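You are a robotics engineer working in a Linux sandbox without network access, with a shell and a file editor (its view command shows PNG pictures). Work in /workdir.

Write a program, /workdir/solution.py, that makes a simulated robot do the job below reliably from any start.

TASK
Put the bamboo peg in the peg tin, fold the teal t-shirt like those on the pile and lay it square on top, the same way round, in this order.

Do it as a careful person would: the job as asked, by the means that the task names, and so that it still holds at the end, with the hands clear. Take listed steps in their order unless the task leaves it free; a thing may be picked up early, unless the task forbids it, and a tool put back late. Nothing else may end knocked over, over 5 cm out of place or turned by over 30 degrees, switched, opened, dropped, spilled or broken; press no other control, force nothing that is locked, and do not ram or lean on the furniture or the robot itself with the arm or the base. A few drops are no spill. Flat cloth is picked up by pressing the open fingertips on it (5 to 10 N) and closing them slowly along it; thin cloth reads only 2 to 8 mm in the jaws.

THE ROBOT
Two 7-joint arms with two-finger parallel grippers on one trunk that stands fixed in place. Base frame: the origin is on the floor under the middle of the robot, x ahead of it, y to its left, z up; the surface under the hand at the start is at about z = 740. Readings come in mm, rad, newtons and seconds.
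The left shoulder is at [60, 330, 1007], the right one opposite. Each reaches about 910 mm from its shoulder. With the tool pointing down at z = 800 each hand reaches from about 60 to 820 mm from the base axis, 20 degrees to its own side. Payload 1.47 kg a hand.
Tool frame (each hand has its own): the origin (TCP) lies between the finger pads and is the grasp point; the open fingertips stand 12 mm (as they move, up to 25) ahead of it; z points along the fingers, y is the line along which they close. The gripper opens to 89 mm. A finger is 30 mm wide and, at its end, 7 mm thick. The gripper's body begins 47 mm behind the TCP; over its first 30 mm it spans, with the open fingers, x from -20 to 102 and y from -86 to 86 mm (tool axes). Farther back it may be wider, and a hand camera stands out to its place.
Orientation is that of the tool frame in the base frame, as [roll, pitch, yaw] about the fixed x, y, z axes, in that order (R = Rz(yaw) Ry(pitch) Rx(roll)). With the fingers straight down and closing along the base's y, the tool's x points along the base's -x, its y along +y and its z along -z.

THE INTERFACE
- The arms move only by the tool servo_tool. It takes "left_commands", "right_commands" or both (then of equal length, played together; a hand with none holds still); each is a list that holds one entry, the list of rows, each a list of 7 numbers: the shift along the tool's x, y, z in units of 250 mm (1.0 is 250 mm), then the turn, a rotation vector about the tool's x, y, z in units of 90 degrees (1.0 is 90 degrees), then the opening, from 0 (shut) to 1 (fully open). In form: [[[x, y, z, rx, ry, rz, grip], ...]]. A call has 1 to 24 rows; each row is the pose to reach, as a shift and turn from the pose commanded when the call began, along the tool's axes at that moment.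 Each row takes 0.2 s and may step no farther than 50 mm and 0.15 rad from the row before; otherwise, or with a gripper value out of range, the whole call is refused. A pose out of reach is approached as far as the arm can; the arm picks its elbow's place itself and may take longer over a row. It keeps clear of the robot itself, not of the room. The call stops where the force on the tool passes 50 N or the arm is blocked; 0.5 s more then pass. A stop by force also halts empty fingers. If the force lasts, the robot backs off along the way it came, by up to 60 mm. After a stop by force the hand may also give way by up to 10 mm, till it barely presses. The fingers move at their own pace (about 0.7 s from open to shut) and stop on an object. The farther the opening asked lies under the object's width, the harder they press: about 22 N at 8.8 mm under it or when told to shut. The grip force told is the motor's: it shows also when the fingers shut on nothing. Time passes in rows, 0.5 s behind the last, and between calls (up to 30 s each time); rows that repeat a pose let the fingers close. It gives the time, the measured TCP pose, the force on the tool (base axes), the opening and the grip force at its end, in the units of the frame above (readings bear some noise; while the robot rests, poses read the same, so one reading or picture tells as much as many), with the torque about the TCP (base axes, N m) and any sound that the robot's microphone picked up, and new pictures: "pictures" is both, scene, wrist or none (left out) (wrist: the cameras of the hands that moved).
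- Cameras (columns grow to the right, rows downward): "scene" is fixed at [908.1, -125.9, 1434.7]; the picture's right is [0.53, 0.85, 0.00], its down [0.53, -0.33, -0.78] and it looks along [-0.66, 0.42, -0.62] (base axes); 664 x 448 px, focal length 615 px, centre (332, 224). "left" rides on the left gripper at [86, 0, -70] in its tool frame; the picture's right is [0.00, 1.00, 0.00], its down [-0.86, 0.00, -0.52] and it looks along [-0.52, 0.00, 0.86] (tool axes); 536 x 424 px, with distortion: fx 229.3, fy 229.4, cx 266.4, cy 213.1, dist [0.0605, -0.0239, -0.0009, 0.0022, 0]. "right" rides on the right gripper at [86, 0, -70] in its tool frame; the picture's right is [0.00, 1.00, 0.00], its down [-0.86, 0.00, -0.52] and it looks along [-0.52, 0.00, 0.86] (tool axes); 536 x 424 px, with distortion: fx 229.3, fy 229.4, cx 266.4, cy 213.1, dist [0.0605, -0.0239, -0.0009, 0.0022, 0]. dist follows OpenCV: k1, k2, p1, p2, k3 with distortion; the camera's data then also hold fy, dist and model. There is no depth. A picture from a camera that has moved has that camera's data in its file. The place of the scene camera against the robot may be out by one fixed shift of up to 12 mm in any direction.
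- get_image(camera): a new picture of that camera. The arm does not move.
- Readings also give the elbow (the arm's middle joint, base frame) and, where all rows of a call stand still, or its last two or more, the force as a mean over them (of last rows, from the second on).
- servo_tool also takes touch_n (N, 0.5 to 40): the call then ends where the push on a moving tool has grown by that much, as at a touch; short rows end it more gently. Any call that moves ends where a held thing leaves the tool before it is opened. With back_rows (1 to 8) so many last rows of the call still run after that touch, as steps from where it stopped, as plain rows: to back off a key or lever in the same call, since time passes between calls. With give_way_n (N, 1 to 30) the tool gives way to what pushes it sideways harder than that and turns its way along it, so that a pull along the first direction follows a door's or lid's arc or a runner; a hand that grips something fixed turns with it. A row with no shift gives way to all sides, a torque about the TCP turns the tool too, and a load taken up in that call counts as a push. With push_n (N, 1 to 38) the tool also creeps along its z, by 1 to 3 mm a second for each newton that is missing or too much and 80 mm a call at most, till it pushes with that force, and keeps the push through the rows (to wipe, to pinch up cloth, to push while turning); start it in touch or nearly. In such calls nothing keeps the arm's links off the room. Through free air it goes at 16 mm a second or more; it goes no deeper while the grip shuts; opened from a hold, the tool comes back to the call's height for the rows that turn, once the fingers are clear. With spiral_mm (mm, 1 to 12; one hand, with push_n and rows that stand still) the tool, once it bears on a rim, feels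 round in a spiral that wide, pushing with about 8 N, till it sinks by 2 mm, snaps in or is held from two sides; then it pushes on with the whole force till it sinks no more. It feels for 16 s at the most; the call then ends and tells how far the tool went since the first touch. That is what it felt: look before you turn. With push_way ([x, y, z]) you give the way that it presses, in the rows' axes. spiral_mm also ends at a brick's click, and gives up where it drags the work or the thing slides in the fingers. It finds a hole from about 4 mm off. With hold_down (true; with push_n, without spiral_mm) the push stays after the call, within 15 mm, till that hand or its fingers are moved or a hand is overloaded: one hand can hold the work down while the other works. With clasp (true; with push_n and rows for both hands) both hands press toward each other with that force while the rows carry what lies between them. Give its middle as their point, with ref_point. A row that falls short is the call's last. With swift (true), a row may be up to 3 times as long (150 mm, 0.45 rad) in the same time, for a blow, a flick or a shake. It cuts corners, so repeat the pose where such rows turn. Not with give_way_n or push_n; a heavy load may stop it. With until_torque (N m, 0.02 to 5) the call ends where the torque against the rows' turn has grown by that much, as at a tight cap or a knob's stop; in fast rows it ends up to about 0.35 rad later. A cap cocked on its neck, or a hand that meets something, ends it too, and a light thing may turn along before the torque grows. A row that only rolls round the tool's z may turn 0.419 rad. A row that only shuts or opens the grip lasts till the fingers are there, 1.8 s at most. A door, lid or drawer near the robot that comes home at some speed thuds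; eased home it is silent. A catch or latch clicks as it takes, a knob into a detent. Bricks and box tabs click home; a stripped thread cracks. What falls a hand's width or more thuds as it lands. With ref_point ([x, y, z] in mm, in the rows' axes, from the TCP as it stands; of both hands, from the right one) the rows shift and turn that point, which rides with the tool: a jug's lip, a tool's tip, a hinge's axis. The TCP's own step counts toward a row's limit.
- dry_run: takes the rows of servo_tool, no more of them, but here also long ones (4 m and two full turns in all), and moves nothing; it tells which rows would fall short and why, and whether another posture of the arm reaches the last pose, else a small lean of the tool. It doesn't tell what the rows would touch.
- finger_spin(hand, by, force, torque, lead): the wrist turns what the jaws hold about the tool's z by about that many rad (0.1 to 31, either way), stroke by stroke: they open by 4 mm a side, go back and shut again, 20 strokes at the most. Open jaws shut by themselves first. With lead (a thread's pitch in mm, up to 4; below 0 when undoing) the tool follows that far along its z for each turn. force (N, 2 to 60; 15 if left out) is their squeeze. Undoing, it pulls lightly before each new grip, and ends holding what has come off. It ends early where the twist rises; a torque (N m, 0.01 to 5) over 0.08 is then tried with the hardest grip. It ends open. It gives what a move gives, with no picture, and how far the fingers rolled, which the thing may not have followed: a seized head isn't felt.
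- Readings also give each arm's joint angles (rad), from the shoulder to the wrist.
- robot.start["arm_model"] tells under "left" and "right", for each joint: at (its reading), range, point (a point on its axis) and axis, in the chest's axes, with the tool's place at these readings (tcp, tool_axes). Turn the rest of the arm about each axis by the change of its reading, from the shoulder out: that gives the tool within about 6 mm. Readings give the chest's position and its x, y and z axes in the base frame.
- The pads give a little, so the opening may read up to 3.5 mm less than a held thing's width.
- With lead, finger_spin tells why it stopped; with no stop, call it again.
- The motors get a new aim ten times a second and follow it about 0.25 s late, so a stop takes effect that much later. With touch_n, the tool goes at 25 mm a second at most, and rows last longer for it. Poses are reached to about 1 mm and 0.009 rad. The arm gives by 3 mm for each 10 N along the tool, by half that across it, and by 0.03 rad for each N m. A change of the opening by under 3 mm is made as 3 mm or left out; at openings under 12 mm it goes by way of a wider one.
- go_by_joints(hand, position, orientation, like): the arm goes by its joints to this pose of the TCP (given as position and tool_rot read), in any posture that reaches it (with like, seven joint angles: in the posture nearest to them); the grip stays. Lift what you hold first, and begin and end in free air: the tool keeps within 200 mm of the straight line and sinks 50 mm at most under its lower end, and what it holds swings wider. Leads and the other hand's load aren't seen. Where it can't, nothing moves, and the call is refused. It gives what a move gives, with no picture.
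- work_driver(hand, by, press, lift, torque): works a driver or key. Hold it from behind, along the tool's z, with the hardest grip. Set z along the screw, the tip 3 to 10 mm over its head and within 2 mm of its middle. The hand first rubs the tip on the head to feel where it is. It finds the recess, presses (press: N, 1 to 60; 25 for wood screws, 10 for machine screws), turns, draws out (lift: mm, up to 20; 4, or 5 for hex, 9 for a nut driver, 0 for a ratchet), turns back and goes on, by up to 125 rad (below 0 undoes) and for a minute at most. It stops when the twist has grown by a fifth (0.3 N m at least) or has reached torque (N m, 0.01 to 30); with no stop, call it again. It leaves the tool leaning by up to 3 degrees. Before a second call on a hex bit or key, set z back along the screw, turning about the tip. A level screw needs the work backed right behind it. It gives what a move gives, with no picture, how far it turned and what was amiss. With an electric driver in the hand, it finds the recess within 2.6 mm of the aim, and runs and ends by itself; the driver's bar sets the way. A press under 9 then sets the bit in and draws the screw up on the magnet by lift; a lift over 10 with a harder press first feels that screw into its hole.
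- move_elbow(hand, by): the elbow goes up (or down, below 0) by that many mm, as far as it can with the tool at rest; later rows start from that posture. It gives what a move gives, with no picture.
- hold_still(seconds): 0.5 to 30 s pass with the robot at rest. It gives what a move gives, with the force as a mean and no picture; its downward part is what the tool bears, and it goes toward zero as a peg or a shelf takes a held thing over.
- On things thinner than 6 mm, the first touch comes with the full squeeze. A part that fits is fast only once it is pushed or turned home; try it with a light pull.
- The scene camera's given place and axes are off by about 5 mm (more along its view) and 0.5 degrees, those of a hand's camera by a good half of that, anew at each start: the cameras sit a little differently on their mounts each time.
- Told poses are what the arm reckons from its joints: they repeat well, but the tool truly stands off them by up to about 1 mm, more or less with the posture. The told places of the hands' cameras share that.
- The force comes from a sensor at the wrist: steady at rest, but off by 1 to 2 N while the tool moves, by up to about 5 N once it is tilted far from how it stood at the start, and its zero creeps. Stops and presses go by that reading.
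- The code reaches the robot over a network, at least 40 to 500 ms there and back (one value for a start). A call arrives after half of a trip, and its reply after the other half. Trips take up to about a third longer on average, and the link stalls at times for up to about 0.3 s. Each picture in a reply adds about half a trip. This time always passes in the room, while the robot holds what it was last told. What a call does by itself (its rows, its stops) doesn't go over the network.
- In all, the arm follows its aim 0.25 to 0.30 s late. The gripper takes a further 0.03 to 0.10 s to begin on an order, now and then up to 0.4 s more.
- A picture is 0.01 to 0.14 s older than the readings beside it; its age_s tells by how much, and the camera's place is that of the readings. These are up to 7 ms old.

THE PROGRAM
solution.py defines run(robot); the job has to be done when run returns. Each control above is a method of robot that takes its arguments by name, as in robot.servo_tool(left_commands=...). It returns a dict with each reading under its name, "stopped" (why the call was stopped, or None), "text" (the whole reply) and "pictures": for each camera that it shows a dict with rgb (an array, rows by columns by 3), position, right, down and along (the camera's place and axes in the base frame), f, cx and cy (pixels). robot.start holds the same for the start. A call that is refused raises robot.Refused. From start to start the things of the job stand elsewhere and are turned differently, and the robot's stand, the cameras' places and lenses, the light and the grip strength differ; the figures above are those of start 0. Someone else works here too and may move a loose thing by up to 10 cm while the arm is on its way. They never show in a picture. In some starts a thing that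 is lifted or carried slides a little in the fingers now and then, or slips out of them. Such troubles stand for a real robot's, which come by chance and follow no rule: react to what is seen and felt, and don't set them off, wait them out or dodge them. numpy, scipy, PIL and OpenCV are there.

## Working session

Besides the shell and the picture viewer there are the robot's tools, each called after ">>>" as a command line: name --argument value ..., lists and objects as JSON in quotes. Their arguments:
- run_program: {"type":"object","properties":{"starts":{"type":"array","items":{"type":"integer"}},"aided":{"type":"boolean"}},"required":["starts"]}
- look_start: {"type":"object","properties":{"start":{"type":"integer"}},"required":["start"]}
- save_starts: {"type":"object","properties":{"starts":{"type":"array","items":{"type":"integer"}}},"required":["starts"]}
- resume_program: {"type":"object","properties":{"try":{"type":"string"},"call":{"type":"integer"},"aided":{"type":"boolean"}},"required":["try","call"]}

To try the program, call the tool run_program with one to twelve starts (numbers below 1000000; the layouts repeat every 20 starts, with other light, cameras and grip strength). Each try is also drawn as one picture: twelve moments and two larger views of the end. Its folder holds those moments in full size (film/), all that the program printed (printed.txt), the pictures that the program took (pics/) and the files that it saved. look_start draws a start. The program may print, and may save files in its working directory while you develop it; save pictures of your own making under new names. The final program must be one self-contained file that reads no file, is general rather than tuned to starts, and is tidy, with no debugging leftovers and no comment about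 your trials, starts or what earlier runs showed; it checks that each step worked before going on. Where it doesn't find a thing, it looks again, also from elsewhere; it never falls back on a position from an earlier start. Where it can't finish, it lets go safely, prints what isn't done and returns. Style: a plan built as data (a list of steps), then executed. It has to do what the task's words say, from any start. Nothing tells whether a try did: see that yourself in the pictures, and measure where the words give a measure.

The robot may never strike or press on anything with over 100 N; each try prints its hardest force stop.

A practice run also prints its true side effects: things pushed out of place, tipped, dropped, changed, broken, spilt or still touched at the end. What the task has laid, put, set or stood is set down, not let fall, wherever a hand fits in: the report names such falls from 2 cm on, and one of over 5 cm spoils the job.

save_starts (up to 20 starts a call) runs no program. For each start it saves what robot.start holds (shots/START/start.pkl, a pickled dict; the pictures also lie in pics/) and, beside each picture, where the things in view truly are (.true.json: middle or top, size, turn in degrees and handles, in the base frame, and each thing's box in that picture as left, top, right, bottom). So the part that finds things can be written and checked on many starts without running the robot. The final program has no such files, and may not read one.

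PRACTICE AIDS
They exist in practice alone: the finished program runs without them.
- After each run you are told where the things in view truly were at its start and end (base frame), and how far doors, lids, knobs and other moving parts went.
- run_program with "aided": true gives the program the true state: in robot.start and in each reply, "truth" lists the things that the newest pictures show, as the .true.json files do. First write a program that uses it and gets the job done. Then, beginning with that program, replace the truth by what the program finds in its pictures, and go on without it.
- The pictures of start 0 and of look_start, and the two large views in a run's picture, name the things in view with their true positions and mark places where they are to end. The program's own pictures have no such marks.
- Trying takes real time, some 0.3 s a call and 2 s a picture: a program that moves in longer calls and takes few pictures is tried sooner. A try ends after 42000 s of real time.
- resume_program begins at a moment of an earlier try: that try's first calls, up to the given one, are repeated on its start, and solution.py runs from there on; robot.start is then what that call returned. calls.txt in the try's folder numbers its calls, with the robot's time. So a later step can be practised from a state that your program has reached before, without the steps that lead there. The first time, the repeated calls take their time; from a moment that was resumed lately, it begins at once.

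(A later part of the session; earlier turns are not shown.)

>>> run_program --starts '[300,316,320,305,309,301,304,319,313,310,315,317]' --aided true

```text
start 300: the program ran to its end; ended at 84 s after 47 calls; force stops 0; side effects: none; picture: runs/009_start300/film.png
truly, at the start (base frame, mm): bamboo peg middle [325.0, 359.0, 748.0], turned 177.0 degrees; peg tin top [519.0, 447.0, 744.0], turned -115.0 degrees; teal t-shirt middle [403.0, 114.0, 772.0], its own corners (two of the hem, then the upper outer ends) [[324.0, 110.0, 741.0], [396.0, 118.0, 741.0], [452.0, 16.0, 741.0], [348.0, 191.0, 741.0]], the middle of its top edge [487.0, 92.0, 745.0], 21% lying open; peg tin middle [519.0, 447.0, 760.0], turned -115.0 degrees
truly, at the end (base frame, mm): bamboo peg middle [521.0, 444.0, 752.0], turned -115.0 degrees; peg tin top [519.0, 447.0, 744.0], turned -115.0 degrees; teal t-shirt middle [454.0, 47.0, 747.0], its own corners (two of the hem, then the upper outer ends) [[671.0, 176.0, 742.0], [628.0, -139.0, 742.0], [381.0, -167.0, 745.0], [404.0, 300.0, 759.0]], the middle of its top edge [327.0, 63.0, 742.0], 74% lying open; folded teal t-shirt middle [388.0, -375.0, 780.0], turned -113.0 degrees; folded teal t-shirt middle [393.0, -381.0, 759.0], turned -116.0 degrees; shirt board middle [393.0, -381.0, 744.0], turned -115.0 degrees; washing basket middle [833.0, -327.0, 780.0], turned -84.0 degrees
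Could not find its side seam: the shirt has not come open
Not done: find its side seam; turn it over and fold one side in; find its other side; fold the other side in; find its hem; fold it in half; find the packet; lay it on the pile; check the pile

start 316: the program ran to its end; ended at 209 s after 85 calls; force stops 0; side effects: none; picture: runs/009_start316/film.png
truly, at the start (base frame, mm): bamboo peg middle [350.0, 458.0, 748.0], turned 87.0 degrees; peg tin top [490.0, 411.0, 744.0], turned -97.0 degrees; teal t-shirt middle [403.0, 114.0, 772.0], its own corners (two of the hem, then the upper outer ends) [[324.0, 110.0, 741.0], [396.0, 118.0, 741.0], [452.0, 16.0, 741.0], [348.0, 191.0, 741.0]], the middle of its top edge [487.0, 92.0, 745.0], 21% lying open; peg tin middle [490.0, 411.0, 760.0], turned -97.0 degrees
truly, at the end (base frame, mm): bamboo peg middle [491.0, 411.0, 752.0], turned 84.0 degrees; peg tin top [490.0, 411.0, 744.0], turned -97.0 degrees; teal t-shirt middle [404.0, -346.0, 805.0], its own corners (two of the hem, then the upper outer ends) [[493.0, -290.0, 793.0], [393.0, -427.0, 793.0], [450.0, -397.0, 802.0], [473.0, -309.0, 811.0]], the middle of its top edge [515.0, -398.0, 793.0], 32% lying open; folded teal t-shirt middle [405.0, -344.0, 780.0], turned -111.0 degrees; folded teal t-shirt middle [411.0, -351.0, 759.0], turned -114.0 degrees; shirt board middle [410.0, -350.0, 744.0], turned -112.0 degrees

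start 320: the program ran to its end; ended at 193 s after 84 calls; force stops 0; side effects: none; picture: runs/009_start320/film.png
truly, at the start (base frame, mm): bamboo peg middle [325.0, 359.0, 748.0], turned 177.0 degrees; peg tin top [519.0, 447.0, 744.0], turned -115.0 degrees; teal t-shirt middle [403.0, 114.0, 772.0], its own corners (two of the hem, then the upper outer ends) [[324.0, 110.0, 741.0], [396.0, 118.0, 741.0], [452.0, 16.0, 741.0], [348.0, 191.0, 741.0]], the middle of its top edge [487.0, 92.0, 745.0], 21% lying open; peg tin middle [519.0, 447.0, 760.0], turned -115.0 degrees
truly, at the end (base frame, mm): bamboo peg middle [521.0, 443.0, 752.0], turned -117.0 degrees; peg tin top [519.0, 447.0, 744.0], turned -115.0 degrees; teal t-shirt middle [410.0, -384.0, 812.0], its own corners (two of the hem, then the upper outer ends) [[470.0, -322.0, 793.0], [427.0, -442.0, 799.0], [440.0, -371.0, 819.0], [520.0, -385.0, 774.0]], the middle of its top edge [501.0, -407.0, 790.0], 24% lying open; folded teal t-shirt middle [388.0, -375.0, 780.0], turned -113.0 degrees; folded teal t-shirt middle [393.0, -381.0, 759.0], turned -116.0 degrees; shirt board middle [393.0, -381.0, 744.0], turned -115.0 degrees

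start 305: the program ran to its end; ended at 148 s after 66 calls; force stops 0; side effects: none; picture: runs/009_start305/film.png
truly, at the start (base frame, mm): bamboo peg middle [354.0, 397.0, 748.0], turned -103.0 degrees; peg tin top [525.0, 398.0, 744.0], turned -111.0 degrees; teal t-shirt middle [403.0, 114.0, 772.0], its own corners (two of the hem, then the upper outer ends) [[324.0, 110.0, 741.0], [396.0, 118.0, 741.0], [452.0, 16.0, 741.0], [348.0, 191.0, 741.0]], the middle of its top edge [487.0, 92.0, 745.0], 21% lying open; peg tin middle [525.0, 398.0, 760.0], turned -111.0 degrees
truly, at the end (base frame, mm): bamboo peg middle [522.0, 395.0, 752.0], turned -110.0 degrees; peg tin top [525.0, 398.0, 744.0], turned -111.0 degrees; teal t-shirt middle [434.0, 18.0, 748.0], its own corners (two of the hem, then the upper outer ends) [[641.0, 97.0, 748.0], [640.0, -10.0, 750.0], [333.0, -5.0, 747.0], [314.0, 85.0, 746.0]], the middle of its top edge [243.0, -5.0, 742.0], 56% lying open; folded teal t-shirt middle [441.0, -375.0, 780.0], turned -62.0 degrees; folded teal t-shirt middle [453.0, -381.0, 759.0], turned -65.0 degrees; shirt board middle [449.0, -375.0, 744.0], turned -63.0 degrees
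Could not find its hem: the sides are not folded in evenly
Not done: find its hem; fold it in half; find the packet; lay it on the pile; check the pile

start 309: the program ran to its end; ended at 144 s after 67 calls; force stops 0; side effects: none; picture: runs/009_start309/film.png
truly, at the start (base frame, mm): bamboo peg middle [344.0, 447.0, 748.0], turned 44.0 degrees; peg tin top [491.0, 437.0, 744.0], turned -128.0 degrees; teal t-shirt middle [403.0, 114.0, 772.0], its own corners (two of the hem, then the upper outer ends) [[324.0, 110.0, 741.0], [396.0, 118.0, 741.0], [452.0, 16.0, 741.0], [348.0, 191.0, 741.0]], the middle of its top edge [487.0, 92.0, 745.0], 21% lying open; peg tin middle [491.0, 437.0, 760.0], turned -128.0 degrees
truly, at the end (base frame, mm): bamboo peg middle [489.0, 435.0, 752.0], turned 50.0 degrees; peg tin top [491.0, 437.0, 744.0], turned -128.0 degrees; teal t-shirt middle [431.0, 55.0, 748.0], its own corners (two of the hem, then the upper outer ends) [[650.0, 128.0, 751.0], [624.0, 57.0, 754.0], [326.0, 50.0, 755.0], [310.0, 84.0, 745.0]], the middle of its top edge [246.0, 21.0, 742.0], 53% lying open; folded teal t-shirt middle [373.0, -366.0, 780.0], turned -74.0 degrees; folded teal t-shirt middle [386.0, -365.0, 759.0], turned -77.0 degrees; shirt board middle [380.0, -367.0, 744.0], turned -75.0 degrees
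Could not find its hem: the sides are not folded in evenly
Not done: find its hem; fold it in half; find the packet; lay it on the pile; check the pile

start 301: the program ran to its end; ended at 176 s after 84 calls; force stops 0; side effects: none; picture: runs/009_start301/film.png
truly, at the start (base frame, mm): bamboo peg middle [354.0, 323.0, 748.0], turned -78.0 degrees; peg tin top [517.0, 337.0, 744.0], turned -103.0 degrees; teal t-shirt middle [403.0, 14.0, 772.0], its own corners (two of the hem, then the upper outer ends) [[324.0, 10.0, 741.0], [396.0, 18.0, 741.0], [452.0, -84.0, 741.0], [348.0, 91.0, 741.0]], the middle of its top edge [487.0, -8.0, 745.0], 21% lying open; peg tin middle [517.0, 337.0, 760.0], turned -103.0 degrees
truly, at the end (base frame, mm): bamboo peg middle [517.0, 335.0, 752.0], turned 78.0 degrees; peg tin top [517.0, 337.0, 744.0], turned -103.0 degrees; teal t-shirt middle [399.0, -451.0, 805.0], its own corners (two of the hem, then the upper outer ends) [[449.0, -396.0, 804.0], [432.0, -510.0, 793.0], [494.0, -543.0, 784.0], [490.0, -351.0, 752.0]], the middle of its top edge [486.0, -438.0, 793.0], 31% lying open; folded teal t-shirt middle [381.0, -447.0, 780.0], turned -91.0 degrees; folded teal t-shirt middle [391.0, -457.0, 759.0], turned -94.0 degrees; shirt board middle [387.0, -451.0, 744.0], turned -92.0 degrees

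start 304: the program ran to its end; ended at 142 s after 66 calls; force stops 0; side effects: none; picture: runs/009_start304/film.png
truly, at the start (base frame, mm): bamboo peg middle [325.0, 427.0, 748.0], turned 99.0 degrees; peg tin top [441.0, 375.0, 744.0], turned 62.0 degrees; teal t-shirt middle [403.0, 114.0, 772.0], its own corners (two of the hem, then the upper outer ends) [[324.0, 110.0, 741.0], [396.0, 118.0, 741.0], [452.0, 16.0, 741.0], [348.0, 191.0, 741.0]], the middle of its top edge [487.0, 92.0, 745.0], 21% lying open; peg tin middle [441.0, 375.0, 760.0], turned 62.0 degrees; folded teal t-shirt middle [426.0, -201.0, 780.0], turned -77.0 degrees; folded teal t-shirt middle [439.0, -200.0, 759.0], turned -80.0 degrees; shirt board middle [433.0, -203.0, 744.0], turned -78.0 degrees
truly, at the end (base frame, mm): bamboo peg middle [442.0, 371.0, 752.0], turned 64.0 degrees; peg tin top [441.0, 375.0, 744.0], turned 62.0 degrees; teal t-shirt middle [398.0, 150.0, 751.0], its own corners (two of the hem, then the upper outer ends) [[628.0, 208.0, 749.0], [559.0, 131.0, 751.0], [256.0, 109.0, 753.0], [330.0, 203.0, 749.0]], the middle of its top edge [268.0, 173.0, 750.0], 51% lying open; peg tin middle [441.0, 375.0, 760.0], turned 62.0 degrees; folded teal t-shirt middle [426.0, -201.0, 780.0], turned -77.0 degrees; folded teal t-shirt middle [439.0, -200.0, 759.0], turned -80.0 degrees; shirt board middle [433.0, -203.0, 744.0], turned -78.0 degrees
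Could not find its hem: the sides are not folded in evenly
Not done: find its hem; fold it in half; find the packet; lay it on the pile; check the pile

start 319: the program ran to its end; ended at 85 s after 46 calls; force stops 1, the hardest at 67 N; side effects: none; picture: runs/009_start319/film.png
truly, at the start (base frame, mm): bamboo peg middle [342.0, 386.0, 748.0], turned -23.0 degrees; peg tin top [470.0, 362.0, 744.0], turned -107.0 degrees; teal t-shirt middle [403.0, 114.0, 772.0], its own corners (two of the hem, then the upper outer ends) [[324.0, 110.0, 741.0], [396.0, 118.0, 741.0], [452.0, 16.0, 741.0], [348.0, 191.0, 741.0]], the middle of its top edge [487.0, 92.0, 745.0], 21% lying open; peg tin middle [470.0, 362.0, 760.0], turned -107.0 degrees; folded teal t-shirt middle [412.0, -203.0, 780.0], turned -104.0 degrees; folded teal t-shirt middle [419.0, -214.0, 759.0], turned -107.0 degrees; shirt board middle [417.0, -208.0, 744.0], turned -106.0 degrees
truly, at the end (base frame, mm): bamboo peg middle [465.0, 365.0, 752.0], turned 73.0 degrees; peg tin top [470.0, 362.0, 744.0], turned -107.0 degrees; teal t-shirt middle [454.0, -136.0, 772.0], its own corners (two of the hem, then the upper outer ends) [[444.0, 122.0, 742.0], [559.0, -137.0, 776.0], [317.0, -298.0, 742.0], [644.0, -43.0, 745.0]], the middle of its top edge [530.0, -259.0, 768.0], 52% lying open; folded teal t-shirt middle [410.0, -188.0, 780.0], turned -108.0 degrees; folded teal t-shirt middle [419.0, -214.0, 759.0], turned -107.0 degrees; shirt board middle [417.0, -208.0, 744.0], turned -106.0 degrees; peg tin middle [470.0, 362.0, 760.0], turned -107.0 degrees
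Could not spread the shirt: stopped in row 4 (right hand): the force on the tool passed its limit at 67 N (the readings are from after the stop); the commanded pose is now the measured one
Not done: spread the shirt; find its side seam; turn it over and fold one side in; find its other side; fold the other side in; find its hem; fold it in half; find the packet; lay it on the pile; check the pile

start 313: the program ran to its end; ended at 92 s after 45 calls; force stops 0; side effects: none; picture: runs/009_start313/film.png
truly, at the start (base frame, mm): bamboo peg middle [320.0, 298.0, 748.0], turned 102.0 degrees; peg tin top [433.0, 271.0, 744.0], turned 84.0 degrees; teal t-shirt middle [403.0, 14.0, 772.0], its own corners (two of the hem, then the upper outer ends) [[324.0, 10.0, 741.0], [396.0, 18.0, 741.0], [452.0, -84.0, 741.0], [348.0, 91.0, 741.0]], the middle of its top edge [487.0, -8.0, 745.0], 21% lying open; peg tin middle [433.0, 271.0, 760.0], turned 84.0 degrees
truly, at the end (base frame, mm): bamboo peg middle [430.0, 273.0, 752.0], turned 83.0 degrees; peg tin top [431.0, 271.0, 744.0], turned 83.0 degrees; teal t-shirt middle [524.0, -30.0, 771.0], its own corners (two of the hem, then the upper outer ends) [[393.0, 35.0, 746.0], [464.0, -73.0, 742.0], [516.0, 31.0, 770.0], [588.0, 16.0, 741.0]], the middle of its top edge [485.0, -12.0, 773.0], 20% lying open; peg tin middle [431.0, 271.0, 760.0], turned 83.0 degrees; folded teal t-shirt middle [371.0, -414.0, 780.0], turned -62.0 degrees; folded teal t-shirt middle [384.0, -419.0, 759.0], turned -64.0 degrees; shirt board middle [379.0, -414.0, 744.0], turned -63.0 degrees
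Could not spread the shirt: stopped in row 14 (left hand): the arm was blocked (hand on something outside); the commanded pose is now the measured one
Not done: spread the shirt; find its side seam; turn it over and fold one side in; find its other side; fold the other side in; find its hem; fold it in half; find the packet; lay it on the pile; check the pile

start 310: the program ran to its end; ended at 99 s after 61 calls; force stops 0; side effects: none; picture: runs/009_start310/film.png
truly, at the start (base frame, mm): bamboo peg middle [334.0, 447.0, 748.0], turned -49.0 degrees; peg tin top [446.0, 391.0, 744.0], turned 83.0 degrees; teal t-shirt middle [403.0, 114.0, 772.0], its own corners (two of the hem, then the upper outer ends) [[324.0, 110.0, 741.0], [396.0, 118.0, 741.0], [452.0, 16.0, 741.0], [348.0, 191.0, 741.0]], the middle of its top edge [487.0, 92.0, 745.0], 21% lying open; peg tin middle [446.0, 391.0, 760.0], turned 83.0 degrees
truly, at the end (base frame, mm): bamboo peg middle [447.0, 385.0, 752.0], turned 83.0 degrees; peg tin top [446.0, 391.0, 744.0], turned 83.0 degrees; teal t-shirt middle [433.0, -59.0, 769.0], its own corners (two of the hem, then the upper outer ends) [[447.0, 17.0, 742.0], [373.0, -34.0, 742.0], [433.0, -1.0, 793.0], [471.0, -87.0, 741.0]], the middle of its top edge [421.0, -15.0, 776.0], 18% lying open; folded teal t-shirt middle [372.0, -389.0, 780.0], turned -79.0 degrees; folded teal t-shirt middle [386.0, -388.0, 759.0], turned -82.0 degrees; shirt board middle [380.0, -391.0, 744.0], turned -81.0 degrees; peg tin middle [446.0, 391.0, 760.0], turned 83.0 degrees
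Could not catch the opposite corner: the hanging corner could not be caught
Not done: catch the opposite corner; spread the shirt; find its side seam; turn it over and fold one side in; find its other side; fold the other side in; find its hem; fold it in half; find the packet; lay it on the pile; check the pile

start 315: the program ran to its end; ended at 124 s after 59 calls; force stops 0; side effects: none; picture: runs/009_start315/film.png
truly, at the start (base frame, mm): bamboo peg middle [331.0, 273.0, 748.0], turned 177.0 degrees; peg tin top [518.0, 280.0, 744.0], turned -94.0 degrees; teal t-shirt middle [403.0, 14.0, 772.0], its own corners (two of the hem, then the upper outer ends) [[324.0, 10.0, 741.0], [396.0, 18.0, 741.0], [452.0, -84.0, 741.0], [348.0, 91.0, 741.0]], the middle of its top edge [487.0, -8.0, 745.0], 21% lying open; peg tin middle [518.0, 280.0, 760.0], turned -94.0 degrees
truly, at the end (base frame, mm): bamboo peg middle [522.0, 283.0, 752.0], turned 86.0 degrees; peg tin top [518.0, 280.0, 744.0], turned -94.0 degrees; teal t-shirt middle [414.0, -10.0, 749.0], its own corners (two of the hem, then the upper outer ends) [[582.0, 82.0, 761.0], [637.0, -93.0, 742.0], [344.0, -216.0, 756.0], [296.0, 38.0, 746.0]], the middle of its top edge [263.0, -27.0, 742.0], 64% lying open; folded teal t-shirt middle [369.0, -450.0, 780.0], turned -108.0 degrees; folded teal t-shirt middle [375.0, -459.0, 759.0], turned -110.0 degrees; shirt board middle [374.0, -455.0, 744.0], turned -109.0 degrees; peg tin middle [518.0, 280.0, 760.0], turned -94.0 degrees
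Could not find its other side: the shirt does not lie flat on its face
Not done: find its other side; fold the other side in; find its hem; fold it in half; find the packet; lay it on the pile; check the pile

start 317: the program ran to its end; ended at 198 s after 91 calls; force stops 1, the hardest at 222 N; side effects: none; picture: runs/009_start317/film.png
truly, at the start (base frame, mm): bamboo peg middle [340.0, 395.0, 748.0], turned -92.0 degrees; peg tin top [451.0, 374.0, 744.0], turned 14.0 degrees; teal t-shirt middle [403.0, 114.0, 772.0], its own corners (two of the hem, then the upper outer ends) [[324.0, 110.0, 741.0], [396.0, 118.0, 741.0], [452.0, 16.0, 741.0], [348.0, 191.0, 741.0]], the middle of its top edge [487.0, 92.0, 745.0], 21% lying open; peg tin middle [451.0, 374.0, 760.0], turned 14.0 degrees
truly, at the end (base frame, mm): bamboo peg middle [451.0, 375.0, 752.0], turned -167.0 degrees; peg tin top [453.0, 374.0, 744.0], turned 13.0 degrees; teal t-shirt middle [383.0, -369.0, 812.0], its own corners (two of the hem, then the upper outer ends) [[424.0, -334.0, 805.0], [463.0, -398.0, 792.0], [390.0, -345.0, 805.0], [443.0, -328.0, 821.0]], the middle of its top edge [479.0, -328.0, 791.0], 25% lying open; folded teal t-shirt middle [358.0, -377.0, 780.0], turned -81.0 degrees; folded teal t-shirt middle [371.0, -377.0, 759.0], turned -84.0 degrees; shirt board middle [365.0, -379.0, 744.0], turned -82.0 degrees
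Could not put the peg in the tin: stopped in row 3 (left hand): the force on the tool passed its limit at 222 N (the readings are from after the stop); the commanded pose is now the measured one
```

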